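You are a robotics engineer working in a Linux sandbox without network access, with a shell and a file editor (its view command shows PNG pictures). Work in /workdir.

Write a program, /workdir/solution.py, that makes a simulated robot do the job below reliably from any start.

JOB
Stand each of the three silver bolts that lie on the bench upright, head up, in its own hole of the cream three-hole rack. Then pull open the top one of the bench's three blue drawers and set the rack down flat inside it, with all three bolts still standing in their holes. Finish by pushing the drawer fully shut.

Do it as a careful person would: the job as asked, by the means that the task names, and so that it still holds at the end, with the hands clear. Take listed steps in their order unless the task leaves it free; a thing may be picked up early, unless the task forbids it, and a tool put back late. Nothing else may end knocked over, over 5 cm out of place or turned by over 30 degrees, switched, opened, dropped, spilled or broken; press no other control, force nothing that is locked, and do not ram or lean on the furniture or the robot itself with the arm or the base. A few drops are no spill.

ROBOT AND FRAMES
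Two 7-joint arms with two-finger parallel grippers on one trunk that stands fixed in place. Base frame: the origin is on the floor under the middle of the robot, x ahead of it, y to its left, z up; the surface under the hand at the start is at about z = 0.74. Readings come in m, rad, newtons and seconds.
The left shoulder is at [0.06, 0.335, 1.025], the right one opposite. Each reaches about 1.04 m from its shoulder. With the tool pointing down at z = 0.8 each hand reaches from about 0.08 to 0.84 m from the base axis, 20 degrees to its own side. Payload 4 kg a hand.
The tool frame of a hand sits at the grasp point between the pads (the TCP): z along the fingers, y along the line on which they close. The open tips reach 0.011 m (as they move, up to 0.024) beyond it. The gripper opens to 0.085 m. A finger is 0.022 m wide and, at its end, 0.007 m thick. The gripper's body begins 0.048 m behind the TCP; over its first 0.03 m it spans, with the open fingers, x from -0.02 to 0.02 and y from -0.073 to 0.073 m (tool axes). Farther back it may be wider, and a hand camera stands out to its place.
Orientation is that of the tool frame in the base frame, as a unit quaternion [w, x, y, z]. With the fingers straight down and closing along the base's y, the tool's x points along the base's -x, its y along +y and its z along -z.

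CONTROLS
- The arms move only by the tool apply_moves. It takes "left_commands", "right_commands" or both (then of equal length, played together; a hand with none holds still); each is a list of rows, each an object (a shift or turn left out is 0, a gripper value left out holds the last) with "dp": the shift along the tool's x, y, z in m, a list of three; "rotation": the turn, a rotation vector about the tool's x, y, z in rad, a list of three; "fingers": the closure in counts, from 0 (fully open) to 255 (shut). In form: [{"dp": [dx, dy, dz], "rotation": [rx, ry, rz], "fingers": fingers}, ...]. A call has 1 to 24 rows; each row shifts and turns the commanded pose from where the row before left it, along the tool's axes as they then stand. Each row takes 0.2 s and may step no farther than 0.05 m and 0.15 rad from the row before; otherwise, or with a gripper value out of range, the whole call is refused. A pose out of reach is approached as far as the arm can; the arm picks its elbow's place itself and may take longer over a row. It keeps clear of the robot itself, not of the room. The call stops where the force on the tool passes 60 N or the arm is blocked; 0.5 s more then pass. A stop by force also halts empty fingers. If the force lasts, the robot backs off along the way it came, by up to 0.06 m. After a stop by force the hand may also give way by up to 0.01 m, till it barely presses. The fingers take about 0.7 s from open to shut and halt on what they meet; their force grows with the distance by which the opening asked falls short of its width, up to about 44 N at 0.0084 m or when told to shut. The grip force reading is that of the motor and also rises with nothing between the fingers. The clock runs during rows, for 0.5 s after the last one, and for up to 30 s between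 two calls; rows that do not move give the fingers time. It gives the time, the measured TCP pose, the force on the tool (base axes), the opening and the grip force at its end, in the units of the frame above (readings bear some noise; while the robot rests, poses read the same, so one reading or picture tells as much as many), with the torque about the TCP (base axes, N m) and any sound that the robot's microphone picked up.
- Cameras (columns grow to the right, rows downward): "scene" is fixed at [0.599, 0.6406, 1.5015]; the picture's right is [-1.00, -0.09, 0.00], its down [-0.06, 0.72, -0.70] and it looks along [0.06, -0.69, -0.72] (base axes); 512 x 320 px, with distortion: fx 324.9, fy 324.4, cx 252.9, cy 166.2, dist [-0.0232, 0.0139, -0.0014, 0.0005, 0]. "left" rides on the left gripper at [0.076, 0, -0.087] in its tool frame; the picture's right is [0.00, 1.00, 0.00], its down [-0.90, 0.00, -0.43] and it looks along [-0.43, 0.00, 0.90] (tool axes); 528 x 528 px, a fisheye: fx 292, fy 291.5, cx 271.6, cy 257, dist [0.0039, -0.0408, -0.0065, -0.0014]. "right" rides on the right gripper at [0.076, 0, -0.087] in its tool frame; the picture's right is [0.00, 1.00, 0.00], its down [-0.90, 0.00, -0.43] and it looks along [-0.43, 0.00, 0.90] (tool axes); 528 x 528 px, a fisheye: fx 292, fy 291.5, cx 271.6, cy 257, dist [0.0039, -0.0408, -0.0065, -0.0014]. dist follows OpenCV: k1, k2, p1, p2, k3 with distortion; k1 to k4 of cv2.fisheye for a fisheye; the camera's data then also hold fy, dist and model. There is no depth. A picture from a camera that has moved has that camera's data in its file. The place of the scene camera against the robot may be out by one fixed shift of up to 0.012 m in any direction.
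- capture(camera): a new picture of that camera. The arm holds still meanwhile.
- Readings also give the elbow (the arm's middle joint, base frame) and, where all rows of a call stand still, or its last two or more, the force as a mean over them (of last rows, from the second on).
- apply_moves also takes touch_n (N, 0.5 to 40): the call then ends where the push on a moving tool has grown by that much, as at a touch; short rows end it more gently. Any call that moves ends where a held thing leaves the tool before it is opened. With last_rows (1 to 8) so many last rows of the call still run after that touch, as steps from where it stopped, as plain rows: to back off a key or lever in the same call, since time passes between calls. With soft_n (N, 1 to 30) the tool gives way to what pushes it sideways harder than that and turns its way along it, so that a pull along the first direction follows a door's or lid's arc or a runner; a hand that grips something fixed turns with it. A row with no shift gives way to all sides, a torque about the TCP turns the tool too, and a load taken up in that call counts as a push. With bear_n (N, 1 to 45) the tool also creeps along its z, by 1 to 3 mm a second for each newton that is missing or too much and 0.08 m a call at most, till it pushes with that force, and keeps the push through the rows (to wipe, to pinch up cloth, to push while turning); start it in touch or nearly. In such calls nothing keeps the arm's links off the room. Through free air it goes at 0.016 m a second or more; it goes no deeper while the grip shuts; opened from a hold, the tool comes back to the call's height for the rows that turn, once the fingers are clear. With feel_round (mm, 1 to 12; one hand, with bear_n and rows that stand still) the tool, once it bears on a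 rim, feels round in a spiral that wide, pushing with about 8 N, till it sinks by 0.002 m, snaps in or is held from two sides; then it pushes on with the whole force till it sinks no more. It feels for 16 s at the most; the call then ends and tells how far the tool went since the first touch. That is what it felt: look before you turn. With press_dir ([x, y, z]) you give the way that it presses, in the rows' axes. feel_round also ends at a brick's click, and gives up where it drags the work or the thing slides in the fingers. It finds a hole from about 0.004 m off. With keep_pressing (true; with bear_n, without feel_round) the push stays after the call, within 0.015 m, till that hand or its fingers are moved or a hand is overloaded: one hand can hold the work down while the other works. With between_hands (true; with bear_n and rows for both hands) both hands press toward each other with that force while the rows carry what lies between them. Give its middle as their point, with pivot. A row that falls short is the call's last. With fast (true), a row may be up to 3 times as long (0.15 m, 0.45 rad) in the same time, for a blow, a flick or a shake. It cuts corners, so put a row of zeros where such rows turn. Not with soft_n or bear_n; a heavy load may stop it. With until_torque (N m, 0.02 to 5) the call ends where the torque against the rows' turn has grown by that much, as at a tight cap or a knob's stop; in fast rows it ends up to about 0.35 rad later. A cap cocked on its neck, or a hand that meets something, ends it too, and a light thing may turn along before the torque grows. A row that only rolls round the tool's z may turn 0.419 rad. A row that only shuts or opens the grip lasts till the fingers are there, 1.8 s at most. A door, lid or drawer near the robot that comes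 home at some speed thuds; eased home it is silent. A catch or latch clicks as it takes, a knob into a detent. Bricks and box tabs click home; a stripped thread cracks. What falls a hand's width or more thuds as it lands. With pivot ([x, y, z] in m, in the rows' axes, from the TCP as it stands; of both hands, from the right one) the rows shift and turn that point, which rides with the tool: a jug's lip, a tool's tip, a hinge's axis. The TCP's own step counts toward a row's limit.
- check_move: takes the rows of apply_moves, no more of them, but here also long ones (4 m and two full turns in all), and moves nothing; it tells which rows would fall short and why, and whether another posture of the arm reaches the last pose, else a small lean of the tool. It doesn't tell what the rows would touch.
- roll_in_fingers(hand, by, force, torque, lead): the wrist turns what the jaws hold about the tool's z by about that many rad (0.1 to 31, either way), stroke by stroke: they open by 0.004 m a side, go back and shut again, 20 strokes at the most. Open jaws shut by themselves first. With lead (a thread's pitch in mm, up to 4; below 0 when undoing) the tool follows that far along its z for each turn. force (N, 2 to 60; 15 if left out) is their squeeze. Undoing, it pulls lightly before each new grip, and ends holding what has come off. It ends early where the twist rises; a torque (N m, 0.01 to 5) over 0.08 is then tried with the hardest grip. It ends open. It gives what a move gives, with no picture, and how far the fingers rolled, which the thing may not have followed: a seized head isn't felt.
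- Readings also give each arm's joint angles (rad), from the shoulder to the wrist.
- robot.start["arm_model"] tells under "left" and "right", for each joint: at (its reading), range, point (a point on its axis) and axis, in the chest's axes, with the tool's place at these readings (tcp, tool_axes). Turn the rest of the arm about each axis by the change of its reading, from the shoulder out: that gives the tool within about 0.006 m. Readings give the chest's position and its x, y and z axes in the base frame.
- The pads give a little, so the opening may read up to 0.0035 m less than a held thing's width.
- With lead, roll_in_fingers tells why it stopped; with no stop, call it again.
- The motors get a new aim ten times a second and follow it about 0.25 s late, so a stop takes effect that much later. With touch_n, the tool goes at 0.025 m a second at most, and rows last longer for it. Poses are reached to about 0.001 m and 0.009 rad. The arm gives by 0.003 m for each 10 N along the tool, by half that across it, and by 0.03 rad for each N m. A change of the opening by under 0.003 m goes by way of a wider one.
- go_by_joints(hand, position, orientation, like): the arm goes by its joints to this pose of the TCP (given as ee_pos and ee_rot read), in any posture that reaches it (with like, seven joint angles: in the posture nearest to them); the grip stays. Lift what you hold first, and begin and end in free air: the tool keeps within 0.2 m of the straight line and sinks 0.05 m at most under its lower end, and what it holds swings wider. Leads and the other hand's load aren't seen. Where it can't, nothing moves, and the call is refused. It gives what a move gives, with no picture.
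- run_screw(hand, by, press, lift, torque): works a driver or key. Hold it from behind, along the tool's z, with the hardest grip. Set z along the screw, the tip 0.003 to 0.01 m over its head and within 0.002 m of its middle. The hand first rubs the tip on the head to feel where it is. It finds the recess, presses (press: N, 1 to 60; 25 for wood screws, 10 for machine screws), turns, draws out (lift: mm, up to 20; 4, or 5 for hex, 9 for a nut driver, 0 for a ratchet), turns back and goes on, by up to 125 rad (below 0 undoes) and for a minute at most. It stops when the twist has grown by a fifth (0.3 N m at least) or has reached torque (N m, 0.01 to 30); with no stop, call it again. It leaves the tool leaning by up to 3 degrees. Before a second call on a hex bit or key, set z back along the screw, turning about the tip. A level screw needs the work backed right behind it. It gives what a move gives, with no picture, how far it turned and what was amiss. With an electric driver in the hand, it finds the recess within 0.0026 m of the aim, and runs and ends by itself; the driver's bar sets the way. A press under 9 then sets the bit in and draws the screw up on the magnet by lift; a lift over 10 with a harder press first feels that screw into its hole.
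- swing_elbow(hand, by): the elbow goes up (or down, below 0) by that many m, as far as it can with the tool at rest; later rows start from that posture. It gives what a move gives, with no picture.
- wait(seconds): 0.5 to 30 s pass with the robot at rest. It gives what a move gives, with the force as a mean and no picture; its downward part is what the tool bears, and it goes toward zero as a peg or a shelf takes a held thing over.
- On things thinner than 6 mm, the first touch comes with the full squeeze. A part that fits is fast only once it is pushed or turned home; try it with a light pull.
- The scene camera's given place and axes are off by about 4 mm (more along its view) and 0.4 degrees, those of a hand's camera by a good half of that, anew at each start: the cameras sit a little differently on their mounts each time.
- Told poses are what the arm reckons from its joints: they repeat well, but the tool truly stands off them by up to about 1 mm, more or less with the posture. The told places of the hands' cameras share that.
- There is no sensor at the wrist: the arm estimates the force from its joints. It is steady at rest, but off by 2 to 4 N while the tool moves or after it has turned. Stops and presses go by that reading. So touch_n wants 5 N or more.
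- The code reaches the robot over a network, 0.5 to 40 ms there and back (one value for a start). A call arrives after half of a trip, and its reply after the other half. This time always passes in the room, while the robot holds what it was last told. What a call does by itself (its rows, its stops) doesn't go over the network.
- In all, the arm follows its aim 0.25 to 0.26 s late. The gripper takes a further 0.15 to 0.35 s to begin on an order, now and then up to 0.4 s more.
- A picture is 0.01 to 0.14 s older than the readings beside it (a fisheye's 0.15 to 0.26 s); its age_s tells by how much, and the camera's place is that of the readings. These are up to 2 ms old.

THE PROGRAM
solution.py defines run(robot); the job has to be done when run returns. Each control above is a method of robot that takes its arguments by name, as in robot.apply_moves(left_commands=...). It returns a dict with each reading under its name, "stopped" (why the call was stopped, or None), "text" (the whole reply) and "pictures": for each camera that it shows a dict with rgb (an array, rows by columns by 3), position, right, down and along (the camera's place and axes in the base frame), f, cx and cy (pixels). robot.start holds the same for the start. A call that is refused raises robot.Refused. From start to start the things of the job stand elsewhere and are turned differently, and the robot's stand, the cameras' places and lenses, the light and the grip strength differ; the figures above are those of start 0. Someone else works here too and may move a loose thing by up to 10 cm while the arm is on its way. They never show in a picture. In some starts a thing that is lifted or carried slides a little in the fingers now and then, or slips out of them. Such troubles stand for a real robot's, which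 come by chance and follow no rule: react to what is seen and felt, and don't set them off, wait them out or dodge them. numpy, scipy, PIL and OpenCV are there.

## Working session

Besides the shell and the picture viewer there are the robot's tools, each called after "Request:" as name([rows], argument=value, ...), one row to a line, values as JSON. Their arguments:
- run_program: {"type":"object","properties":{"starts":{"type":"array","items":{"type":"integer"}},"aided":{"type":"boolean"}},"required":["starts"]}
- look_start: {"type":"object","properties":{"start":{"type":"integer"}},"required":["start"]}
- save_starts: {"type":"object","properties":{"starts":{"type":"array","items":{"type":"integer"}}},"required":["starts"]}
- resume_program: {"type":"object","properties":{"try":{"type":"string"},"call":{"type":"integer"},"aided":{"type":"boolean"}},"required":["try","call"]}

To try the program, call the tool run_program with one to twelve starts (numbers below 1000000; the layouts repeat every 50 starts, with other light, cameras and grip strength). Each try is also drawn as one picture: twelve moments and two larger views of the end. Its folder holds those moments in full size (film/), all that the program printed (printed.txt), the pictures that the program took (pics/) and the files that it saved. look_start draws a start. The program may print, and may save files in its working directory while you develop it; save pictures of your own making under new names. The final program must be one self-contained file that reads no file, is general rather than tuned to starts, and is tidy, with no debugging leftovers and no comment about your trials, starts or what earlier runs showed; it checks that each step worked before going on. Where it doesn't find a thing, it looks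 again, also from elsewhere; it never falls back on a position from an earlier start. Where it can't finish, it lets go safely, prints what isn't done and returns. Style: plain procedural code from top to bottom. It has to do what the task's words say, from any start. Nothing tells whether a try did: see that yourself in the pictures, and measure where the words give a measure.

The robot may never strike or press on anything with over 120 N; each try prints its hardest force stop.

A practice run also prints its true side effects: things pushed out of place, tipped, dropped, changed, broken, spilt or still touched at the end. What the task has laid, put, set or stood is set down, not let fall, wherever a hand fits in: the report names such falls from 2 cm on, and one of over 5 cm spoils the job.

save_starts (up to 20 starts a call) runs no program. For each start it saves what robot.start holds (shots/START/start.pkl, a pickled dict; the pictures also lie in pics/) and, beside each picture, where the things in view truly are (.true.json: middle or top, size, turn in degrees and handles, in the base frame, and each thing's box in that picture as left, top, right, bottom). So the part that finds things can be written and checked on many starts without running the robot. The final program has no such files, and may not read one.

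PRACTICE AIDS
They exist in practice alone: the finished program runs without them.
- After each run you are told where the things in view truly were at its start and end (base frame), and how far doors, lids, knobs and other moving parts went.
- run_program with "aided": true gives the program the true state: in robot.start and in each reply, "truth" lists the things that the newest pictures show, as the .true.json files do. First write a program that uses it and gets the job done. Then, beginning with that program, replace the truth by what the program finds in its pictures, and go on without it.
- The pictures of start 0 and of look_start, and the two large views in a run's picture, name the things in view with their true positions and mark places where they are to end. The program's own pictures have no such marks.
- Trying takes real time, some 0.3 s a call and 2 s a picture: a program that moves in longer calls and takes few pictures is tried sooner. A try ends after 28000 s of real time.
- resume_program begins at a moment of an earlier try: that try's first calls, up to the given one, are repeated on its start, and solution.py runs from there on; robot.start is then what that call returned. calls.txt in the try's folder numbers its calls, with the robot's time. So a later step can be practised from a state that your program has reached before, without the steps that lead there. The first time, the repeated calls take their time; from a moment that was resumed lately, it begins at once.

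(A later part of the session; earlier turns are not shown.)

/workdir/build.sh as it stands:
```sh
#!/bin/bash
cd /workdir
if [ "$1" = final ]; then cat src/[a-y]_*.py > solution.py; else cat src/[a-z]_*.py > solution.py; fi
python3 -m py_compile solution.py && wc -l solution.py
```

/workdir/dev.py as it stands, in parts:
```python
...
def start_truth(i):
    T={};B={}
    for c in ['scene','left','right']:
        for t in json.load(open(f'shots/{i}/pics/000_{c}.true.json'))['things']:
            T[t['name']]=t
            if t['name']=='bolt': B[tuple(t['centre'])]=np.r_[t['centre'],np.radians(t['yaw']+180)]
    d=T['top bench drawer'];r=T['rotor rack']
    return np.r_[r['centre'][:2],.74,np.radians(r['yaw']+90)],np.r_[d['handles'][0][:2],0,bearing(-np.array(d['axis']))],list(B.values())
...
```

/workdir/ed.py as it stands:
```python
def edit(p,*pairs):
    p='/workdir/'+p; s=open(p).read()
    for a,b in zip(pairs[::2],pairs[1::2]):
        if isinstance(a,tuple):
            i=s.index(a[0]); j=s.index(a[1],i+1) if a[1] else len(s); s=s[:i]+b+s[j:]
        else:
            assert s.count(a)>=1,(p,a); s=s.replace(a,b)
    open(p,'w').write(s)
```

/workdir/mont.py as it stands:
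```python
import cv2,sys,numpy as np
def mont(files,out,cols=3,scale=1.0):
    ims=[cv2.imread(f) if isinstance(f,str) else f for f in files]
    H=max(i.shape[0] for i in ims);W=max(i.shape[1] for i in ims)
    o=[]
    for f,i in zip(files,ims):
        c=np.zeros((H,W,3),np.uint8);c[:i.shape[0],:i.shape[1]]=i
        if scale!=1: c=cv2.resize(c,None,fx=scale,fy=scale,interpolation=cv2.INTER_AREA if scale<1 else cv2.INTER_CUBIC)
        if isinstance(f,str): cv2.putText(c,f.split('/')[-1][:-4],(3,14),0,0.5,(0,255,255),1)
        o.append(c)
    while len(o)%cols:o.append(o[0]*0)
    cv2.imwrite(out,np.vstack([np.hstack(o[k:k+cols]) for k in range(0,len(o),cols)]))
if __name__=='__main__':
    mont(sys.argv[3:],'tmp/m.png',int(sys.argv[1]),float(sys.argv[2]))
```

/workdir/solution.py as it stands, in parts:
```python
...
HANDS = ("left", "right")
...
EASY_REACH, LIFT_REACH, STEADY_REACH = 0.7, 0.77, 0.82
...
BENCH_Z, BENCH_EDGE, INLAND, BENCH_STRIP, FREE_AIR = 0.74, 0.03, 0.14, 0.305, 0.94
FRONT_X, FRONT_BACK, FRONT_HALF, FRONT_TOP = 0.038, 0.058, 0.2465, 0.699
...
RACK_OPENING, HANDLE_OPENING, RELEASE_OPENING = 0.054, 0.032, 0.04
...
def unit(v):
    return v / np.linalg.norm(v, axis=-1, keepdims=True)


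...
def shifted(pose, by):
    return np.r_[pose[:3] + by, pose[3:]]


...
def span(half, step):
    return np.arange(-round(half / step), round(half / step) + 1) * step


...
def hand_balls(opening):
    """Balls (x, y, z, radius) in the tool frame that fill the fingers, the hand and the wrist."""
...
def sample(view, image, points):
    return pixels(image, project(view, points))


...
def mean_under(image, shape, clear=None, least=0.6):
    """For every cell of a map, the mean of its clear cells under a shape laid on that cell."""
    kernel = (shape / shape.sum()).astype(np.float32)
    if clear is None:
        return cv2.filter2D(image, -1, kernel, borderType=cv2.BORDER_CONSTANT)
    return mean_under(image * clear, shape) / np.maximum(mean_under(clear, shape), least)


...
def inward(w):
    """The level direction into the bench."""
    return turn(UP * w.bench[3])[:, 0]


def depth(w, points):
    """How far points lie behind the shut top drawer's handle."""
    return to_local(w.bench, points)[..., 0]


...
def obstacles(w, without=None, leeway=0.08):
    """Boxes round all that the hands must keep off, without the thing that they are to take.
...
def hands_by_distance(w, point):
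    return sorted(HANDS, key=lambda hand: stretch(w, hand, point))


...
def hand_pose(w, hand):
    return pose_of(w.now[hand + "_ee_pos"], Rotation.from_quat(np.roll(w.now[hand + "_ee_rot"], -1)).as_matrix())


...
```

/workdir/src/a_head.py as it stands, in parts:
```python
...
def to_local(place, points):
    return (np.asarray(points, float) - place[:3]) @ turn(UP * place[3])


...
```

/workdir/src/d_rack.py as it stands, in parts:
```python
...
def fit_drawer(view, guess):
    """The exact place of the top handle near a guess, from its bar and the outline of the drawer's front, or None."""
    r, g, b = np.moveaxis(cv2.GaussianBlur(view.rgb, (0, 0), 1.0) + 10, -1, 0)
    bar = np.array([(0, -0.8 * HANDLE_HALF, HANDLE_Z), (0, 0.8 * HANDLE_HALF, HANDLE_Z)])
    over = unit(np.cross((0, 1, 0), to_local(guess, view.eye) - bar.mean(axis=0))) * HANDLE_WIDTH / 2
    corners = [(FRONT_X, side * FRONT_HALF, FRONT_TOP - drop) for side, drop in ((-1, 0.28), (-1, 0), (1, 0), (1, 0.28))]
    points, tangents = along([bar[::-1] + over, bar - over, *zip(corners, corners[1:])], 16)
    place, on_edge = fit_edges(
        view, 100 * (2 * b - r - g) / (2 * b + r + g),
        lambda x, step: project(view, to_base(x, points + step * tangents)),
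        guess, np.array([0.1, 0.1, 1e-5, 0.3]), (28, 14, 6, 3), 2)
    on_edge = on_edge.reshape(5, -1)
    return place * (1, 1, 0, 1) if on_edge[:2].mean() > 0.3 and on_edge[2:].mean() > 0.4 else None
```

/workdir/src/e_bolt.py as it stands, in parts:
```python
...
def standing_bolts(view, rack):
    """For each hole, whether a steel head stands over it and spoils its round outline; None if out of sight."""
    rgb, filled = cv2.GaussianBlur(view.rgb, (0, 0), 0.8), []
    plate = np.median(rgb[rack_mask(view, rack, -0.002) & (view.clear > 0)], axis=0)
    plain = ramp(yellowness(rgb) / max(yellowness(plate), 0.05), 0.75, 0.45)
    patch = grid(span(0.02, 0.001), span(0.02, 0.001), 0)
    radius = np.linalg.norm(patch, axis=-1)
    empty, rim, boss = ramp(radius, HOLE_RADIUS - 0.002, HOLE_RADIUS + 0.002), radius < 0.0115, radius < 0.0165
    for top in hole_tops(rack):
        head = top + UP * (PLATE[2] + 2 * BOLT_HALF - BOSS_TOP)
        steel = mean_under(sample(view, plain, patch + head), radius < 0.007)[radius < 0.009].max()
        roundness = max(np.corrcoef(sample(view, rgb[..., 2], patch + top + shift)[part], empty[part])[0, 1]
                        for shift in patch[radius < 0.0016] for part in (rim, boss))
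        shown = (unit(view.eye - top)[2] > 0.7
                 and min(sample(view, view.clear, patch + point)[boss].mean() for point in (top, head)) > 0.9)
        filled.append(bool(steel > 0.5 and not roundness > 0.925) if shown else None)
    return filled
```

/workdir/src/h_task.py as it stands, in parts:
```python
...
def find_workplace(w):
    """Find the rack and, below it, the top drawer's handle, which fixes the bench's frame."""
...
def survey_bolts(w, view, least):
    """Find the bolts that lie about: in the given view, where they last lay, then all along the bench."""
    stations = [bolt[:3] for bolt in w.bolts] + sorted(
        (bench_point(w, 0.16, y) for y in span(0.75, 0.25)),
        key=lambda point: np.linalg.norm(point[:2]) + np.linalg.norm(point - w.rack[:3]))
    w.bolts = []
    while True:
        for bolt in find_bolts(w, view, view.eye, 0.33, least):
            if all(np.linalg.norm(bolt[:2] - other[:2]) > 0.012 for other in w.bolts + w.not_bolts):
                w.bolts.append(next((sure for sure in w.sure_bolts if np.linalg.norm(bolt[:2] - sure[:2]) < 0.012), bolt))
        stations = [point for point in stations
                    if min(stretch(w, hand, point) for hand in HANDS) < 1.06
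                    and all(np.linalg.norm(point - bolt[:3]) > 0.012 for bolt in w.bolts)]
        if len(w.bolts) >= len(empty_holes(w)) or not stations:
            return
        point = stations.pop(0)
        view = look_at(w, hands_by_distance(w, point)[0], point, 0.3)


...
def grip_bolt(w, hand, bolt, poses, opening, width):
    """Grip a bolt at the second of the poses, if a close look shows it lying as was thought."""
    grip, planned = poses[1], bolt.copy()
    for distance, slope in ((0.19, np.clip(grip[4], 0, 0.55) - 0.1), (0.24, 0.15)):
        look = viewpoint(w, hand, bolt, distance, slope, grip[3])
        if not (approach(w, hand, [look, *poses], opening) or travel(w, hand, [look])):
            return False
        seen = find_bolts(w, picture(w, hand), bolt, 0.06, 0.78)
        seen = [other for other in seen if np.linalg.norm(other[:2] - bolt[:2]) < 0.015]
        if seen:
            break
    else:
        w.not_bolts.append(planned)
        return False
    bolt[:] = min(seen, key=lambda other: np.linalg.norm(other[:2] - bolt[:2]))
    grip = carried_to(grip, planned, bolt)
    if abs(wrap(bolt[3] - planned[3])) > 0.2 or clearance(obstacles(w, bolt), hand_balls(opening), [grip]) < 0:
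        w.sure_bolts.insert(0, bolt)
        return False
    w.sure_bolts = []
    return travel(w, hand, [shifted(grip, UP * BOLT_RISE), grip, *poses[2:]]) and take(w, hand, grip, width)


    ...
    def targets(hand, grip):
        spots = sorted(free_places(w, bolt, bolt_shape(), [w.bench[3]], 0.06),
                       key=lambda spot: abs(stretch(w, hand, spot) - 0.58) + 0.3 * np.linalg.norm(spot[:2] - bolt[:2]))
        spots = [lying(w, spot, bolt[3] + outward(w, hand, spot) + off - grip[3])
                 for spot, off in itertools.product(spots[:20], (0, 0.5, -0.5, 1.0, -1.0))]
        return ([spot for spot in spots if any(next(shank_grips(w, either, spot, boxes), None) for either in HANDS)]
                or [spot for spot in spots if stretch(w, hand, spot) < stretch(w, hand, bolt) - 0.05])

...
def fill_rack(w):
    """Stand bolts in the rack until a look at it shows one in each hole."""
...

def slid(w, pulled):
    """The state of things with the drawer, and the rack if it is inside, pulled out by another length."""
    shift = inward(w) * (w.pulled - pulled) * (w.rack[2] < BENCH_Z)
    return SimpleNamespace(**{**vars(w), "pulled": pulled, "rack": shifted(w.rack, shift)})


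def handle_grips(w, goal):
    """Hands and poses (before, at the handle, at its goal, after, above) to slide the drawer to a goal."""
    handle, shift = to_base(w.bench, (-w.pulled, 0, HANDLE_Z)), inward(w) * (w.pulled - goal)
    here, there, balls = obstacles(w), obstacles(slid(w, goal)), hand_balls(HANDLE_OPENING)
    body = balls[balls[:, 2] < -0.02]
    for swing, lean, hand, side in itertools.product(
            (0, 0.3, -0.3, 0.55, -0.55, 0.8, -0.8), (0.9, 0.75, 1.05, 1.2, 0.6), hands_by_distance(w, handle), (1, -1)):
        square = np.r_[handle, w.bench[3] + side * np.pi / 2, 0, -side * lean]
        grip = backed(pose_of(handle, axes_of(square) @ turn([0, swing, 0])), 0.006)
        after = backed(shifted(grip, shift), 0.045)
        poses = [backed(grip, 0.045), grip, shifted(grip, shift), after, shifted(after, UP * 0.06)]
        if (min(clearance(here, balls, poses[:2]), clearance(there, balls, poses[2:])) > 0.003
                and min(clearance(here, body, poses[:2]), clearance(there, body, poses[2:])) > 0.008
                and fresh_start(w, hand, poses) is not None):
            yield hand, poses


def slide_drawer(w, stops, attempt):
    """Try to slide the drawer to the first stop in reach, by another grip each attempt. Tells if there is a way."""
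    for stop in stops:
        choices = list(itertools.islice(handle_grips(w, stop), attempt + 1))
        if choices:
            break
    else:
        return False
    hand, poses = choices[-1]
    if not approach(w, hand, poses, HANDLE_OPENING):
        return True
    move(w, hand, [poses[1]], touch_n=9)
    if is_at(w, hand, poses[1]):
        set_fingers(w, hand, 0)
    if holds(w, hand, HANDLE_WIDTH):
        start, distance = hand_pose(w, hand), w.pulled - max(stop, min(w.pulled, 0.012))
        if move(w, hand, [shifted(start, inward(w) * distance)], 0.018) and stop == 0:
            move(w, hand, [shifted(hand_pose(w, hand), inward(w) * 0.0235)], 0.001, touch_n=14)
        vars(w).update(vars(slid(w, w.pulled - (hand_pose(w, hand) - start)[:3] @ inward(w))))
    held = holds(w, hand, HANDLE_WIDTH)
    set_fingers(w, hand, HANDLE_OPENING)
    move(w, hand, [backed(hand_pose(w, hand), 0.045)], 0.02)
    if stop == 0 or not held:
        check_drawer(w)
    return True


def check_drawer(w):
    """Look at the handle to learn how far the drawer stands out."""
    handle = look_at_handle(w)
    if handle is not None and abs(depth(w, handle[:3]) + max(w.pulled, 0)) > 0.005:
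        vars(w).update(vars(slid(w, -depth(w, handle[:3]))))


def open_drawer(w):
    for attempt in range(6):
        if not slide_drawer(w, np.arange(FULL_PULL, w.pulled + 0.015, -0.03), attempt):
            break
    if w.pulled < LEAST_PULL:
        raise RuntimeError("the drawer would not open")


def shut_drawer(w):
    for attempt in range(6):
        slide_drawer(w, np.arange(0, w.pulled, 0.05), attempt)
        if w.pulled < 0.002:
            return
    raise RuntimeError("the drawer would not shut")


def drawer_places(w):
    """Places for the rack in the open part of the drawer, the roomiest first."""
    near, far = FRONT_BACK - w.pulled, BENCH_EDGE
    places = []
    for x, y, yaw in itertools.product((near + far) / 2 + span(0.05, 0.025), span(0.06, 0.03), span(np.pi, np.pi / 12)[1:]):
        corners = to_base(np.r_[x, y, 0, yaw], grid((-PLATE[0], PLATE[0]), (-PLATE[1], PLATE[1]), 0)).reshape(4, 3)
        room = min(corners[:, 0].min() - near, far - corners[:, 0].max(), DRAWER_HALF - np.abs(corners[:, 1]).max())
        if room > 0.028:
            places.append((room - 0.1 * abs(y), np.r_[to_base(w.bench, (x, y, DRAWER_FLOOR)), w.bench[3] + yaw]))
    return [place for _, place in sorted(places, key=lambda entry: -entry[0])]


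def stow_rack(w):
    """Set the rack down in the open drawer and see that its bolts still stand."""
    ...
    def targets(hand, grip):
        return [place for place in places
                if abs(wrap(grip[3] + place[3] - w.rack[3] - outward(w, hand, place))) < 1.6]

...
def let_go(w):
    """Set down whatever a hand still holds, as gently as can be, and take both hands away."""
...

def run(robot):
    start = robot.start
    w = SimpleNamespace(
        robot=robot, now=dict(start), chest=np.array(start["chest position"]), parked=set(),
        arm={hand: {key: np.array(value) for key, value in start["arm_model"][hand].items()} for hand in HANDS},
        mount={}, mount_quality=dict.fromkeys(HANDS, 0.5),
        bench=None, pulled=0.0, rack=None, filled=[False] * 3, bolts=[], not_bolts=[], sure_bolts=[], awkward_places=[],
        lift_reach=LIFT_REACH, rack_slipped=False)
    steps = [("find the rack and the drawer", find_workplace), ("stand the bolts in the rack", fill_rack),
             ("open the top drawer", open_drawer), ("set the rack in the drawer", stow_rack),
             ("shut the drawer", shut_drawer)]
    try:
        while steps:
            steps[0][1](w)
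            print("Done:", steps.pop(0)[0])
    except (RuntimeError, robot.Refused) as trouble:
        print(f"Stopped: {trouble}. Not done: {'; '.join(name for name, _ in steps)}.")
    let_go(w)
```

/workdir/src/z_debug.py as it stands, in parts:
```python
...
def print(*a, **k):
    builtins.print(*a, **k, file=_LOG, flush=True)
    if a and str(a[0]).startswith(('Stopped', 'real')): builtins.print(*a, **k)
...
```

```bash
cd /workdir && cat > tmp/e.py <<'E'
from ed import edit
edit('src/e_bolt.py',
'''        steel = mean_under(sample(view, plain, patch + head), radius < 0.007)[radius < 0.009].max()
''',
'''        clear = min(sample(view, view.clear, patch + point)[boss].mean() for point in (top, head))
        if clear < 0.9 or unit(view.eye - top)[2] < 0.7:
            filled.append(None)
            continue
        steel = mean_under(sample(view, plain, patch + head), radius < 0.007)[radius < 0.009].max()
''',
'''        shown = (unit(view.eye - top)[2] > 0.7
                 and min(sample(view, view.clear, patch + point)[boss].mean() for point in (top, head)) > 0.9)
        filled.append(bool(steel > 0.5 and not roundness > 0.925) if shown else None)
''',
'''        filled.append(bool(steel > 0.5 and not roundness > 0.925))
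''')
edit('src/d_rack.py',
'''    corners = [(FRONT_X, side * FRONT_HALF, FRONT_TOP - drop) for side, drop in ((-1, 0.28), (-1, 0), (1, 0), (1, 0.28))]
''',
'''    corners = [(FRONT_X, side * FRONT_HALF, FRONT_TOP - drop)
               for side, drop in ((-1, 0.28), (-1, 0), (1, 0), (1, 0.28))]
''')
edit('src/h_task.py',
'''                w.bolts.append(next((sure for sure in w.sure_bolts if np.linalg.norm(bolt[:2] - sure[:2]) < 0.012), bolt))
''',
'''                seen_close = w.close_bolt is not None and np.linalg.norm(bolt[:2] - w.close_bolt[:2]) < 0.012
                w.bolts.append(w.close_bolt if seen_close else bolt)
''',
'''        w.sure_bolts.insert(0, bolt)
        return False
    w.sure_bolts = []
''',
'''        w.close_bolt = bolt
        return False
    w.close_bolt = None
''',
'''def slid(w, pulled):
    """The state of things with the drawer, and the rack if it is inside, pulled out by another length."""
    shift = inward(w) * (w.pulled - pulled) * (w.rack[2] < BENCH_Z)
    return SimpleNamespace(**{**vars(w), "pulled": pulled, "rack": shifted(w.rack, shift)})
''',
'''def note_pull(w, pulled):
    """Note how far the drawer stands out; the rack goes along if it is inside."""
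    if w.rack[2] < BENCH_Z:
        w.rack = shifted(w.rack, inward(w) * (w.pulled - pulled))
    w.pulled = pulled
''',
'''    here, there, balls = obstacles(w), obstacles(slid(w, goal)), hand_balls(HANDLE_OPENING)
''',
'''    later = SimpleNamespace(**vars(w))
    note_pull(later, goal)
    here, there, balls = obstacles(w), obstacles(later), hand_balls(HANDLE_OPENING)
''',
'''    for swing, lean, hand, side in itertools.product(
            (0, 0.3, -0.3, 0.55, -0.55, 0.8, -0.8), (0.9, 0.75, 1.05, 1.2, 0.6), hands_by_distance(w, handle), (1, -1)):
''',
'''    swings, leans = (0, 0.3, -0.3, 0.55, -0.55, 0.8, -0.8), (0.9, 0.75, 1.05, 1.2, 0.6)
    for swing, lean, hand, side in itertools.product(swings, leans, hands_by_distance(w, handle), (1, -1)):
''',
'''        vars(w).update(vars(slid(w, w.pulled - (hand_pose(w, hand) - start)[:3] @ inward(w))))
''',
'''        note_pull(w, w.pulled - (hand_pose(w, hand) - start)[:3] @ inward(w))
''',
'''        vars(w).update(vars(slid(w, -depth(w, handle[:3]))))
''',
'''        note_pull(w, -depth(w, handle[:3]))
''',
'''    places = []
    for x, y, yaw in itertools.product((near + far) / 2 + span(0.05, 0.025), span(0.06, 0.03), span(np.pi, np.pi / 12)[1:]):
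''',
'''    xs, places = (near + far) / 2 + span(0.05, 0.025), []
    for x, y, yaw in itertools.product(xs, span(0.06, 0.03), span(np.pi, np.pi / 12)[1:]):
''')
s=open('src/h_task.py').read()
i=s.index('def run(robot):')
s=s[:i]+'''def first_knowledge(robot):
    """All that the program knows, as it stands at the start. The other functions get it as w."""
    start = robot.start
    return SimpleNamespace(
        robot=robot,
        now=dict(start),                          # the newest readings
        chest=np.array(start["chest position"]),
        arm={hand: {key: np.array(value) for key, value in start["arm_model"][hand].items()} for hand in HANDS},
        mount={},                                 # how each hand's camera sits, and how sure that is
        mount_quality=dict.fromkeys(HANDS, 0.5),
        parked=set(),                             # the hands that are out of the way
        lift_reach=LIFT_REACH,                    # how far out an arm is trusted to lift the rack
        bench=None,                               # the place of the top handle when the drawer is shut
        pulled=0.0,                               # how far the drawer stands out
        rack=None,
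        rack_slipped=False,
        awkward_places=[],                        # where the rack has proved hard to work on
        filled=[False] * 3,                       # which holes have a bolt
        bolts=[],                                 # the bolts that lie about
        close_bolt=None,                          # a bolt's place as a close look has corrected it
        not_bolts=[])                             # places where no bolt was to be had


def run(robot):
    w = first_knowledge(robot)
    to_do = ["stand the bolts in the rack", "open the top drawer", "set the rack in the drawer", "shut the drawer"]
    try:
        find_workplace(w)
        fill_rack(w)
        print("Done:", to_do.pop(0))
        open_drawer(w)
        print("Done:", to_do.pop(0))
        stow_rack(w)
        print("Done:", to_do.pop(0))
        shut_drawer(w)
        print("Done:", to_do.pop(0))
    except (RuntimeError, ValueError, cv2.error, robot.Refused) as trouble:
        print(f"Stopped: {trouble}. Not done: {'; '.join(to_do)}.")
    let_go(w)
'''
open('src/h_task.py','w').write(s)
E
PYTHONPATH=. python3 tmp/e.py && ./build.sh final && awk 'length>120{print FILENAME": "FNR}' src/[a-y]*.py; python3 -m pyflakes solution.py 2>&1 | head; python3 - <<'E'
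import ast,re
s=open('/workdir/solution.py').read(); t=ast.parse(s)
names=[n.name for n in t.body if isinstance(n,ast.FunctionDef)]+[x.id for n in t.body if isinstance(n,ast.Assign) for x in ast.walk(n.targets[0]) if isinstance(x,ast.Name)]
print([n for n in names if len(re.findall(r'\b'+n+r'\b',s))<2])
for f in ast.walk(t):
    if isinstance(f,ast.FunctionDef):
        st={x.id for x in ast.walk(f) if isinstance(x,ast.Name) and isinstance(x.ctx,ast.Store)}|{a.arg for a in f.args.args}; ld={x.id for x in ast.walk(f) if isinstance(x,ast.Name) and isinstance(x.ctx,ast.Load)}
        if st-ld-{'_'}: print(f.name,st-ld-{'_'})
E
grep -n "sure_bolts\|slid(\|Done" fake.py | head; cat fk.sh
```

```text
1611 solution.py
python3.13: No module named pyflakes
['run']
#!/bin/bash
(timeout 570 python3 fake.py $@ $(seq 0 2 39) > tmp/f0.txt 2>&1 &  timeout 570 python3 fake.py $@ $(seq 1 2 39) > tmp/f1.txt 2>&1; wait); cat tmp/f0.txt tmp/f1.txt | sort -n > tmp/f.txt
echo OK $(grep -c OK tmp/f.txt) bring $(grep -c shift_rac tmp/f.txt) fetch $(grep -c fetch tmp/f.txt) off $(grep -c offbench tmp/f.txt) gbjH $(grep -c gbjH tmp/f.txt) short $(grep -c SHORT tmp/f.txt) drag $(grep -c drag tmp/f.txt); grep -v OK tmp/f.txt | head -8
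```

```bash
cd /workdir && ./fk.sh 2>&1 | cut -c1-250; ./fk.sh -d -s -r5 2>&1 | cut -c1-250; ./build.sh
```

```text
OK 40 bring 16 fetch 10 off 2 gbjH 0 short 0 drag 0
OK 38 bring 8 fetch 35 off 7 gbjH 1 short 40 drag 0
28 BAD [0.55 0.3  0.   0.  ] t252 cpu27 hi0.09 SHORT=2 drop=2 gbj=4 slide_dra=3 stand_bol=5 ['the drawer would not open. Not done: open']
33 BAD [0.55 0.25 0.   0.  ] t339 cpu32 hi0.10 SHORT=2 drop=2 fetch_bol=4 gbj=3 slide_dra=3 stand_bol=4 ['the drawer would not open. Not done: open']
1728 solution.py
```

```bash
cd /workdir && cat > tmp/t41.py <<'E'
exec(open('/workdir/dev.py').read())
import collections
C=collections.defaultdict(list)
for i in range(40):
    r,b,B=start_truth(i); o=to_local(b,np.zeros(3)); C[(round(o[0],2),round(o[1],2),round(np.degrees(b[3])))].append(i)
for k in sorted(C,key=lambda k:k[2]): print([float(x) for x in k],C[k])
E
python3 tmp/t41.py; grep -n "'-s'" -A6 fake.py | head -30 | cut -c1-260
```

```text
[-0.5, -0.55, -90.0] [11, 24]
[-0.5, -0.5, -90.0] [30]
[-0.5, -0.5, -45.0] [0, 32, 39]
[-0.55, -0.5, -45.0] [2, 10, 12, 36]
[-0.55, -0.55, -45.0] [5, 21, 25, 29, 34, 38]
[-0.5, -0.55, -45.0] [6, 7, 9, 14, 15, 16, 17, 19, 20, 23, 26, 31]
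[-0.5, -0.6, -45.0] [8, 22, 33, 35]
[-0.55, -0.6, -45.0] [13, 37]
[-0.5, -0.45, -45.0] [27]
[-0.55, -0.55, 0.0] [1]
[-0.5, -0.6, 0.0] [3]
[-0.65, -0.1, 0.0] [4]
[-0.5, -0.55, 0.0] [18]
[-0.5, 0.35, 45.0] [28]
26:        if '-s' in sys.argv:
27-            STANDS=[(.7,0,-1),(.67,-.03,-1),(.55,.55,0),(.5,.6,0),(.65,.1,0),(.6,.3,0),(.55,-.5,-2),(.5,-.5,-2),(.6,.1,1),(.6,.2,1),(.35,.5,2),(.6,-.2,0)]
28-            while True:
29-                x,y,a=STANDS[rng.integers(len(STANDS))]; nb=np.r_[x,y,0,a*np.pi/4]; nb[:3]=to_base(nb,np.r_[rng.integers(-1,2,2)*.05,0])
30-                mv=lambda p:np.r_[to_base(nb,to_local(s.bench,p[:3])),p[3]+nb[3]-s.bench[3]]
31-                if all(min(np.linalg.norm(mv(p)[:2]-(.06,y)) for y in(.335,-.335))<.95 for p in [rack,*bolts]): break
32-            rack,bolts=mv(rack),[mv(b) for b in bolts]; s.bench=nb
--
126:    print(i,'OK ' if good else 'BAD',R.bench.round(2) if '-s' in sys.argv else '','t%.0f cpu%.0f hi%.2f'%(R.clock,time.process_time()-t,R.high),' '.join(f'{k}={v}' for k,v in sorted(R.n.items()) if v and (k,v) not in(('stand_bol',3),('slide_dra',2),('grip_
```

Request:
run_program(starts=[200,201,205,207,211,213,218,220,224,227,228,229], aided=true)

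```text
start 200: the program ran to its end; ended at 258 s after 133 calls; force stops 0; side effects: none; picture: runs/026_start200/film.png
truly, at the start (base frame, m): bolt middle [0.679, -0.26, 0.749], turned 28.0 degrees; first rack hole top [0.934, -0.031, 0.748], turned 147.0 degrees; bolt middle [0.736, -0.322, 0.749], turned 133.0 degrees; second rack hole top [0.887, -0.103, 0.748], turned 147.0 degrees; bolt middle [0.576, -0.289, 0.749], turned 104.0 degrees; third rack hole top [0.841, -0.174, 0.748], turned 147.0 degrees; top bench drawer middle [0.857, -0.15, 0.604], slid to 0.0 (shut 0.0, open 0.42); rotor rack middle [0.887, -0.103, 0.76], turned 147.0 degrees; bare stator core middle [0.669, -0.558, 0.76], turned -144.0 degrees
truly, at the end (base frame, m): top bench drawer middle [0.857, -0.15, 0.604], slid to -0.0 (shut 0.0, open 0.42); ball bearing middle [0.534, -0.661, 0.745], turned -1.0 degrees; end shield middle [0.477, -0.944, 0.755], turned 133.0 degrees; wound stator middle [0.626, -0.838, 0.793], turned -116.0 degrees; ball bearing middle [0.605, -0.668, 0.745], turned 131.0 degrees; ball bearing middle [0.371, -1.001, 0.745], turned 60.0 degrees; tester power switch middle [0.354, -1.11, 0.803], turned to 0.0 degrees (shut 0.0, open 90.0); bare stator core middle [0.669, -0.558, 0.76], turned -144.0 degrees
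truly, parts that move: top bench drawer slides from 0 (shut) to 420 (open) mm: 0 at the start, 0 to 260.7 on the way, -0 at the end; tester power switch turns from 0 (shut) to 90 (open) degrees: 0 at the start, 0 to 0 on the way, 0 at the end; kitchen scale tare button slides from 0 (shut) to 2 (open) mm: -0 at the start, -0 to -0 on the way, -0 at the end; middle bench drawer slides from 0 (shut) to 420 (open) mm: 0 at the start, 0 to 0 on the way, 0 at the end; bottom bench drawer slides from 0 (shut) to 420 (open) mm: 0 at the start, 0 to 0 on the way, 0 at the end
real 247 cpu 23

start 201: the program ran to its end; ended at 242 s after 132 calls; force stops 0; side effects: none; picture: runs/026_start201/film.png
truly, at the start (base frame, m): bolt middle [0.769, 0.245, 0.749], turned 4.0 degrees; first rack hole top [0.718, 0.712, 0.748], turned 143.0 degrees; bolt middle [0.652, 0.466, 0.749], turned 52.0 degrees; second rack hole top [0.666, 0.644, 0.748], turned 143.0 degrees; bolt middle [0.753, 0.154, 0.749], turned -68.0 degrees; third rack hole top [0.615, 0.576, 0.748], turned 143.0 degrees; top bench drawer middle [0.762, 0.55, 0.604], slid to 0.0 (shut 0.0, open 0.42); rotor rack middle [0.666, 0.644, 0.76], turned 143.0 degrees
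truly, at the end (base frame, m): top bench drawer middle [0.762, 0.55, 0.604], slid to 0.0 (shut 0.0, open 0.42)
truly, parts that move: top bench drawer slides from 0 (shut) to 420 (open) mm: 0 at the start, 0 to 260.8 on the way, 0 at the end; kitchen scale tare button slides from 0 (shut) to 2 (open) mm: -0 at the start, -0 to -0 on the way, -0 at the end; middle bench drawer slides from 0 (shut) to 420 (open) mm: 0 at the start, 0 to 0 on the way, 0 at the end; near winder fixture plate slides from 0 (shut) to 120 (open) mm: 0 at the start, 0 to 0 on the way, 0 at the end; bottom bench drawer slides from 0 (shut) to 420 (open) mm: 0 at the start, 0 to 0 on the way, 0 at the end
real 235 cpu 24

start 205: the program ran to its end; ended at 309 s after 177 calls; force stops 0; side effects: rotor rack tipped; rotor rack doesn't lie flat; picture: runs/026_start205/film.png
truly, at the start (base frame, m): bolt middle [0.658, -0.183, 0.749], turned -121.0 degrees; first rack hole top [0.871, -0.065, 0.748], turned -43.0 degrees; bolt middle [0.577, -0.342, 0.749], turned 68.0 degrees; second rack hole top [0.928, -0.002, 0.748], turned -43.0 degrees; bolt middle [0.659, -0.328, 0.749], turned -75.0 degrees; third rack hole top [0.986, 0.06, 0.748], turned -43.0 degrees; top bench drawer middle [0.928, -0.15, 0.604], slid to 0.0 (shut 0.0, open 0.42); rotor rack middle [0.928, -0.002, 0.76], turned -43.0 degrees
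truly, at the end (base frame, m): bolt middle [0.686, -0.076, 0.586], turned -41.0 degrees; first rack hole top [0.704, -0.093, 0.604], turned 137.0 degrees; bolt middle [0.742, 0.009, 0.575], turned -149.0 degrees; second rack hole top [0.762, -0.031, 0.604], turned 137.0 degrees; bolt middle [0.799, 0.052, 0.585], turned -40.0 degrees; third rack hole top [0.82, 0.032, 0.604], turned 137.0 degrees; top bench drawer middle [0.744, 0.034, 0.604], slid to 0.2595 (shut 0.0, open 0.42); rotor rack middle [0.755, -0.024, 0.597], turned 137.0 degrees; top bench drawer top [0.785, -0.007, 0.567], turned 135.0 degrees; ball bearing middle [0.605, -0.661, 0.745], turned -1.0 degrees; ball bearing middle [0.442, -1.001, 0.745], turned 60.0 degrees; end shield middle [0.548, -0.944, 0.755], turned 133.0 degrees; ball bearing middle [0.675, -0.668, 0.745], turned 131.0 degrees; wound stator middle [0.696, -0.838, 0.793], turned -116.0 degrees; tester power switch middle [0.424, -1.11, 0.803], turned to 0.0 degrees (shut 0.0, open 90.0)
truly, parts that move: top bench drawer slides from 0 (shut) to 420 (open) mm: 0 at the start, 0 to 259.6 on the way, 259.5 at the end; kitchen scale tare button slides from 0 (shut) to 2 (open) mm: -0 at the start, -0 to -0 on the way, -0 at the end; middle bench drawer slides from 0 (shut) to 420 (open) mm: 0 at the start, 0 to 0 on the way, 0 at the end; bottom bench drawer slides from 0 (shut) to 420 (open) mm: 0 at the start, 0 to 0 on the way, 0 at the end; tester power switch turns from 0 (shut) to 90 (open) degrees: 0 at the start, 0 to 0 on the way, 0 at the end
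Stopped: the rack is no longer to be seen standing flat. Not done: set the rack in the drawer; shut the drawer.
real 306 cpu 36

start 207: the program ran to its end; ended at 277 s after 151 calls; force stops 0; side effects: none; picture: runs/026_start207/film.png
truly, at the start (base frame, m): bolt middle [0.791, -0.067, 0.749], turned -2.0 degrees; first rack hole top [0.995, -0.05, 0.748], turned 125.0 degrees; bolt middle [0.622, -0.332, 0.749], turned 88.0 degrees; second rack hole top [0.925, -0.099, 0.748], turned 125.0 degrees; bolt middle [0.523, -0.308, 0.749], turned -65.0 degrees; third rack hole top [0.855, -0.148, 0.748], turned 125.0 degrees; top bench drawer middle [0.892, -0.114, 0.604], slid to 0.0 (shut 0.0, open 0.42); rotor rack middle [0.925, -0.099, 0.76], turned 125.0 degrees; bare stator core middle [0.704, -0.523, 0.76], turned -144.0 degrees
truly, at the end (base frame, m): top bench drawer middle [0.892, -0.114, 0.604], slid to -0.0 (shut 0.0, open 0.42); ball bearing middle [0.569, -0.626, 0.745], turned -1.0 degrees; end shield middle [0.513, -0.909, 0.755], turned 133.0 degrees; ball bearing middle [0.407, -0.965, 0.745], turned 60.0 degrees; wound stator middle [0.661, -0.803, 0.793], turned -116.0 degrees; ball bearing middle [0.64, -0.633, 0.745], turned 131.0 degrees; tester power switch middle [0.389, -1.075, 0.803], turned to 0.0 degrees (shut 0.0, open 90.0); bare stator core middle [0.166, -1.057, 0.76], turned 0.0 degrees
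truly, parts that move: top bench drawer slides from 0 (shut) to 420 (open) mm: 0 at the start, 0 to 258.7 on the way, -0 at the end; kitchen scale tare button slides from 0 (shut) to 2 (open) mm: -0 at the start, -0 to -0 on the way, -0 at the end; middle bench drawer slides from 0 (shut) to 420 (open) mm: 0 at the start, 0 to 0 on the way, 0 at the end; bottom bench drawer slides from 0 (shut) to 420 (open) mm: 0 at the start, 0 to 0 on the way, 0 at the end; tester power switch turns from 0 (shut) to 90 (open) degrees: 0 at the start, 0 to 0 on the way, 0 at the end
real 269 cpu 24

start 211: the program ran to its end; ended at 316 s after 188 calls; force stops 0; side effects: none; picture: runs/026_start211/film.png
truly, at the start (base frame, m): bolt middle [0.419, -0.57, 0.749], turned -115.0 degrees; first rack hole top [0.597, -0.655, 0.748], turned -109.0 degrees; bolt middle [0.222, -0.685, 0.749], turned 80.0 degrees; second rack hole top [0.678, -0.682, 0.748], turned -109.0 degrees; bolt middle [0.176, -0.584, 0.749], turned 129.0 degrees; third rack hole top [0.759, -0.709, 0.748], turned -109.0 degrees; top bench drawer middle [0.55, -0.712, 0.604], slid to 0.0 (shut 0.0, open 0.42); rotor rack middle [0.678, -0.682, 0.76], turned -109.0 degrees; kitchen scale tare button middle [0.435, -0.834, 0.759], slid to -0.0 (shut 0.0, open 0.002); kitchen scale middle [0.49, -0.92, 0.749], turned 180.0 degrees; bare stator core middle [0.288, -0.878, 0.76], turned -102.0 degrees; route card middle [0.7, -0.86, 0.74], turned -177.0 degrees
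truly, at the end (base frame, m): bolt middle [0.545, -0.668, 0.604], turned 157.0 degrees; top bench drawer middle [0.55, -0.712, 0.604], slid to -0.0 (shut 0.0, open 0.42); rotor rack middle [0.547, -0.671, 0.587], turned -86.0 degrees; kitchen scale tare button middle [0.435, -0.834, 0.759], slid to -0.0 (shut 0.0, open 0.002); bare stator core middle [0.288, -0.878, 0.76], turned -102.0 degrees; bare stator core middle [0.128, -0.868, 0.76], turned 171.0 degrees; kitchen scale middle [0.49, -0.92, 0.749], turned 180.0 degrees
truly, parts that move: top bench drawer slides from 0 (shut) to 420 (open) mm: 0 at the start, 0 to 258.6 on the way, -0 at the end; kitchen scale tare button slides from 0 (shut) to 2 (open) mm: -0 at the start, -0 to -0 on the way, -0 at the end; middle bench drawer slides from 0 (shut) to 420 (open) mm: 0 at the start, 0 to 0 on the way, 0 at the end; bottom bench drawer slides from 0 (shut) to 420 (open) mm: 0 at the start, 0 to 0 on the way, 0 at the end
real 333 cpu 42

start 213: the program ran to its end; ended at 310 s after 167 calls; force stops 0; side effects: none; picture: runs/026_start213/film.png
truly, at the start (base frame, m): bolt middle [0.966, -0.171, 0.749], turned 96.0 degrees; first rack hole top [0.854, -0.145, 0.748], turned -41.0 degrees; bolt middle [0.75, -0.342, 0.749], turned -66.0 degrees; second rack hole top [0.909, -0.081, 0.748], turned -41.0 degrees; bolt middle [0.65, -0.255, 0.749], turned -64.0 degrees; third rack hole top [0.965, -0.016, 0.748], turned -41.0 degrees; top bench drawer middle [0.963, -0.114, 0.604], slid to 0.0 (shut 0.0, open 0.42); rotor rack middle [0.909, -0.081, 0.76], turned -41.0 degrees
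truly, at the end (base frame, m): top bench drawer middle [0.963, -0.114, 0.604], slid to -0.0 (shut 0.0, open 0.42); ball bearing middle [0.477, -0.965, 0.745], turned 60.0 degrees; end shield middle [0.583, -0.909, 0.755], turned 133.0 degrees; ball bearing middle [0.64, -0.626, 0.745], turned -1.0 degrees; tester power switch middle [0.46, -1.075, 0.803], turned to 0.0 degrees (shut 0.0, open 90.0); bare stator core middle [0.237, -1.057, 0.76], turned 0.0 degrees
truly, parts that move: top bench drawer slides from 0 (shut) to 420 (open) mm: 0 at the start, 0 to 260.4 on the way, -0 at the end; kitchen scale tare button slides from 0 (shut) to 2 (open) mm: -0 at the start, -0 to -0 on the way, -0 at the end; middle bench drawer slides from 0 (shut) to 420 (open) mm: 0 at the start, 0 to 0 on the way, 0 at the end; bottom bench drawer slides from 0 (shut) to 420 (open) mm: 0 at the start, 0 to 0 on the way, 0 at the end; tester power switch turns from 0 (shut) to 90 (open) degrees: 0 at the start, 0 to 0 on the way, 0 at the end
real 293 cpu 27

start 218: the program ran to its end; ended at 256 s after 130 calls; force stops 0; side effects: none; picture: runs/026_start218/film.png
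truly, at the start (base frame, m): bolt middle [0.581, 0.22, 0.749], turned 8.0 degrees; first rack hole top [0.652, 0.595, 0.748], turned 176.0 degrees; bolt middle [0.608, 0.141, 0.749], turned 54.0 degrees; second rack hole top [0.647, 0.51, 0.748], turned 176.0 degrees; bolt middle [0.74, 0.182, 0.749], turned 34.0 degrees; third rack hole top [0.642, 0.425, 0.748], turned 176.0 degrees; top bench drawer middle [0.712, 0.55, 0.604], slid to 0.0 (shut 0.0, open 0.42); rotor rack middle [0.647, 0.51, 0.76], turned 176.0 degrees
truly, at the end (base frame, m): top bench drawer middle [0.712, 0.55, 0.604], slid to -0.0 (shut 0.0, open 0.42)
truly, parts that move: top bench drawer slides from 0 (shut) to 420 (open) mm: 0 at the start, 0 to 259.5 on the way, -0 at the end; kitchen scale tare button slides from 0 (shut) to 2 (open) mm: -0 at the start, -0 to -0 on the way, -0 at the end; middle bench drawer slides from 0 (shut) to 420 (open) mm: 0 at the start, 0 to 0 on the way, 0 at the end; bottom bench drawer slides from 0 (shut) to 420 (open) mm: 0 at the start, 0 to 0 on the way, 0 at the end
real 257 cpu 25

start 220: the program ran to its end; ended at 258 s after 132 calls; force stops 0; side effects: none; picture: runs/026_start220/film.png
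truly, at the start (base frame, m): bolt middle [0.533, -0.427, 0.749], turned 12.0 degrees; first rack hole top [0.793, -0.167, 0.748], turned -8.0 degrees; bolt middle [0.661, -0.235, 0.749], turned 134.0 degrees; second rack hole top [0.805, -0.083, 0.748], turned -8.0 degrees; bolt middle [0.56, -0.222, 0.749], turned -12.0 degrees; third rack hole top [0.818, 0.001, 0.748], turned -8.0 degrees; top bench drawer middle [0.892, -0.114, 0.604], slid to 0.0 (shut 0.0, open 0.42); rotor rack middle [0.805, -0.083, 0.76], turned -8.0 degrees; bare stator core middle [0.704, -0.523, 0.76], turned -144.0 degrees; bare stator core middle [0.825, -0.417, 0.76], turned -57.0 degrees
truly, at the end (base frame, m): top bench drawer middle [0.892, -0.114, 0.604], slid to -0.0 (shut 0.0, open 0.42); ball bearing middle [0.569, -0.626, 0.745], turned -1.0 degrees; end shield middle [0.513, -0.909, 0.755], turned 133.0 degrees; ball bearing middle [0.407, -0.965, 0.745], turned 60.0 degrees; wound stator middle [0.661, -0.803, 0.793], turned -116.0 degrees; ball bearing middle [0.64, -0.633, 0.745], turned 131.0 degrees; tester power switch middle [0.389, -1.075, 0.803], turned to 0.0 degrees (shut 0.0, open 90.0); bare stator core middle [0.166, -1.057, 0.76], turned 0.0 degrees
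truly, parts that move: top bench drawer slides from 0 (shut) to 420 (open) mm: 0 at the start, 0 to 259.2 on the way, -0 at the end; kitchen scale tare button slides from 0 (shut) to 2 (open) mm: -0 at the start, -0 to -0 on the way, -0 at the end; middle bench drawer slides from 0 (shut) to 420 (open) mm: 0 at the start, 0 to 0 on the way, 0 at the end; bottom bench drawer slides from 0 (shut) to 420 (open) mm: 0 at the start, 0 to 0 on the way, 0 at the end; tester power switch turns from 0 (shut) to 90 (open) degrees: 0 at the start, 0 to 0 on the way, 0 at the end
real 242 cpu 25

start 224: the program ran to its end; ended at 258 s after 141 calls; force stops 0; side effects: none; picture: runs/026_start224/film.png
truly, at the start (base frame, m): bolt middle [0.269, -0.718, 0.749], turned 109.0 degrees; first rack hole top [0.723, -0.728, 0.748], turned 88.0 degrees; bolt middle [0.497, -0.611, 0.749], turned 2.0 degrees; second rack hole top [0.638, -0.726, 0.748], turned 88.0 degrees; bolt middle [0.109, -0.69, 0.749], turned -77.0 degrees; third rack hole top [0.553, -0.723, 0.748], turned 88.0 degrees; top bench drawer middle [0.55, -0.712, 0.604], slid to 0.0 (shut 0.0, open 0.42); rotor rack middle [0.638, -0.726, 0.76], turned 88.0 degrees; bare stator core middle [0.129, -0.868, 0.76], turned 171.0 degrees; bare stator core middle [0.289, -0.878, 0.76], turned -102.0 degrees; kitchen scale tare button middle [0.435, -0.834, 0.759], slid to -0.0 (shut 0.0, open 0.002); ball bearing middle [0.005, -0.9, 0.745], turned 86.0 degrees; ball bearing middle [-0.04, -0.845, 0.745], turned -46.0 degrees; bare stator core middle [0.078, -1.031, 0.76], turned 92.0 degrees; kitchen scale middle [0.49, -0.92, 0.749], turned -180.0 degrees; wound stator middle [-0.1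, -1.035, 0.793], turned -161.0 degrees
truly, at the end (base frame, m): bolt middle [0.546, -0.666, 0.604], turned 129.0 degrees; bolt middle [0.46, -0.666, 0.604], turned 140.0 degrees; top bench drawer middle [0.55, -0.712, 0.604], slid to 0.0 (shut 0.0, open 0.42); rotor rack middle [0.547, -0.67, 0.587], turned 90.0 degrees; kitchen scale tare button middle [0.435, -0.834, 0.759], slid to -0.0 (shut 0.0, open 0.002); bare stator core middle [0.289, -0.878, 0.76], turned -102.0 degrees; bare stator core middle [0.129, -0.868, 0.76], turned 171.0 degrees; kitchen scale middle [0.49, -0.92, 0.749], turned -180.0 degrees
truly, parts that move: top bench drawer slides from 0 (shut) to 420 (open) mm: 0 at the start, 0 to 258.2 on the way, 0 at the end; kitchen scale tare button slides from 0 (shut) to 2 (open) mm: -0 at the start, -0 to -0 on the way, -0 at the end; middle bench drawer slides from 0 (shut) to 420 (open) mm: 0 at the start, 0 to 0 on the way, 0 at the end; bottom bench drawer slides from 0 (shut) to 420 (open) mm: 0 at the start, 0 to 0 on the way, 0 at the end
real 251 cpu 26

start 227: the program ran to its end; ended at 219 s after 123 calls; force stops 0; side effects: none; picture: runs/026_start227/film.png
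truly, at the start (base frame, m): bolt middle [0.657, -0.18, 0.749], turned -92.0 degrees; first rack hole top [0.784, -0.037, 0.748], turned -104.0 degrees; bolt middle [0.614, -0.414, 0.749], turned -70.0 degrees; second rack hole top [0.866, -0.057, 0.748], turned -104.0 degrees; bolt middle [0.519, -0.433, 0.749], turned 127.0 degrees; third rack hole top [0.949, -0.077, 0.748], turned -104.0 degrees; top bench drawer middle [0.822, -0.185, 0.604], slid to 0.0 (shut 0.0, open 0.42); rotor rack middle [0.866, -0.057, 0.76], turned -104.0 degrees
truly, at the end (base frame, m): bolt middle [0.733, -0.22, 0.604], turned -90.0 degrees; bolt middle [0.791, -0.158, 0.604], turned -127.0 degrees; bolt middle [0.851, -0.098, 0.604], turned -125.0 degrees; top bench drawer middle [0.822, -0.185, 0.604], slid to 0.0 (shut 0.0, open 0.42); rotor rack middle [0.794, -0.156, 0.587], turned -45.0 degrees; ball bearing middle [0.499, -0.697, 0.745], turned -1.0 degrees; ball bearing middle [0.569, -0.704, 0.745], turned 131.0 degrees; wound stator middle [0.59, -0.873, 0.793], turned -116.0 degrees; end shield middle [0.442, -0.979, 0.755], turned 133.0 degrees; bare stator core middle [0.634, -0.593, 0.76], turned -144.0 degrees; ball bearing middle [0.336, -1.036, 0.745], turned 60.0 degrees; bare stator core middle [0.713, -0.745, 0.76], turned 137.0 degrees
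truly, parts that move: top bench drawer slides from 0 (shut) to 420 (open) mm: 0 at the start, 0 to 259.3 on the way, 0 at the end; kitchen scale tare button slides from 0 (shut) to 2 (open) mm: -0 at the start, -0 to -0 on the way, -0 at the end; middle bench drawer slides from 0 (shut) to 420 (open) mm: 0 at the start, 0 to 0 on the way, 0 at the end; bottom bench drawer slides from 0 (shut) to 420 (open) mm: 0 at the start, 0 to 0 on the way, 0 at the end
real 216 cpu 20

start 228: the program ran to its end; ended at 496 s after 254 calls; force stops 0; side effects: none; picture: runs/026_start228/film.png
truly, at the start (base frame, m): bolt middle [0.751, 0.065, 0.749], turned 19.0 degrees; first rack hole top [0.546, 0.305, 0.748], turned -51.0 degrees; bolt middle [0.92, -0.03, 0.749], turned -31.0 degrees; second rack hole top [0.612, 0.358, 0.748], turned -51.0 degrees; bolt middle [0.751, 0.184, 0.749], turned -132.0 degrees; third rack hole top [0.679, 0.411, 0.748], turned -51.0 degrees; top bench drawer middle [0.751, 0.256, 0.604], slid to 0.0 (shut 0.0, open 0.42); rotor rack middle [0.612, 0.358, 0.76], turned -51.0 degrees; marker pen middle [0.668, 0.548, 0.749], turned -127.0 degrees; route card middle [0.75, 0.467, 0.74], turned -42.0 degrees; sponge middle [0.799, 0.629, 0.756]; ink pad middle [0.882, 0.532, 0.748], turned -45.0 degrees; kitchen scale middle [0.94, 0.361, 0.749], turned -45.0 degrees; kitchen scale tare button middle [0.919, 0.261, 0.759], slid to -0.0 (shut 0.0, open 0.002)
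truly, at the end (base frame, m): top bench drawer middle [0.751, 0.256, 0.604], slid to 0.0 (shut 0.0, open 0.42)
truly, parts that move: top bench drawer slides from 0 (shut) to 420 (open) mm: 0 at the start, 0 to 258.5 on the way, 0 at the end; kitchen scale tare button slides from 0 (shut) to 2 (open) mm: -0 at the start, -0 to -0 on the way, -0 at the end; middle bench drawer slides from 0 (shut) to 420 (open) mm: 0 at the start, 0 to 0 on the way, 0 at the end; bottom bench drawer slides from 0 (shut) to 420 (open) mm: 0 at the start, 0 to 0 on the way, 0 at the end
real 469 cpu 59

start 229: the program ran to its end; ended at 325 s after 173 calls; force stops 0; side effects: none; picture: runs/026_start229/film.png
truly, at the start (base frame, m): bolt middle [0.576, -0.409, 0.749], turned 26.0 degrees; first rack hole top [0.933, 0.028, 0.748], turned -169.0 degrees; bolt middle [0.642, -0.214, 0.749], turned 124.0 degrees; second rack hole top [0.949, -0.055, 0.748], turned -169.0 degrees; bolt middle [0.704, -0.4, 0.749], turned 93.0 degrees; third rack hole top [0.965, -0.139, 0.748], turned -169.0 degrees; top bench drawer middle [0.928, -0.15, 0.604], slid to 0.0 (shut 0.0, open 0.42); rotor rack middle [0.949, -0.055, 0.76], turned -169.0 degrees; bare stator core middle [0.74, -0.558, 0.76], turned -144.0 degrees; ball bearing middle [0.605, -0.661, 0.745], turned -1.0 degrees
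truly, at the end (base frame, m): top bench drawer middle [0.928, -0.15, 0.604], slid to 0.0 (shut 0.0, open 0.42); ball bearing middle [0.605, -0.661, 0.745], turned -1.0 degrees; ball bearing middle [0.442, -1.001, 0.745], turned 60.0 degrees; end shield middle [0.548, -0.944, 0.755], turned 133.0 degrees; ball bearing middle [0.675, -0.668, 0.745], turned 131.0 degrees; wound stator middle [0.696, -0.838, 0.793], turned -116.0 degrees; tester power switch middle [0.424, -1.11, 0.803], turned to 0.0 degrees (shut 0.0, open 90.0)
truly, parts that move: top bench drawer slides from 0 (shut) to 420 (open) mm: 0 at the start, 0 to 258.7 on the way, 0 at the end; tester power switch turns from 0 (shut) to 90 (open) degrees: 0 at the start, 0 to 0 on the way, 0 at the end; kitchen scale tare button slides from 0 (shut) to 2 (open) mm: -0 at the start, -0 to -0 on the way, -0 at the end; middle bench drawer slides from 0 (shut) to 420 (open) mm: 0 at the start, 0 to 0 on the way, 0 at the end; bottom bench drawer slides from 0 (shut) to 420 (open) mm: 0 at the start, 0 to 0 on the way, 0 at the end
real 311 cpu 30
```

```bash
cd /workdir && ./ev.sh 26 2>&1 | cut -c1-500
```

```text
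200: S in S in S in D P D G D | v22
201: S in S P in S in D D G D thud | v22
205: B G S takefail@v14 S in S in S in D D G thud SLIP@v27 norack@v28 norack@v29 norack@v30 norack@v31 norack@v32 norack@v33 norack@v34 norack@v35 Stopped: the rack is no longer to be seen standing flat. Not | v35
207: S in S in S in D D B G G D | v25
211: S S in S SLIP@v16 S in S takefail@v25 S in D D G D | v33
213: S in S in F S rackerr2.8@v20 in D D B G G D | v26
218: S in S in S in D P D G D | v22
220: S in S in S in D D G D thud | v23
224: S P P in S in S takefail@v16 S in D D G D | v23
227: S in S in S in D D G D short@205.9 | v21
228: bolterr598@v9 S P P bolterr600@v17 S in F SLIP@v23 S in F takefail@v31 F S SLIP@v36 S in D D P G D P | v43
229: S SLIP@v11 S in S in S in D D B G G D | v29
```

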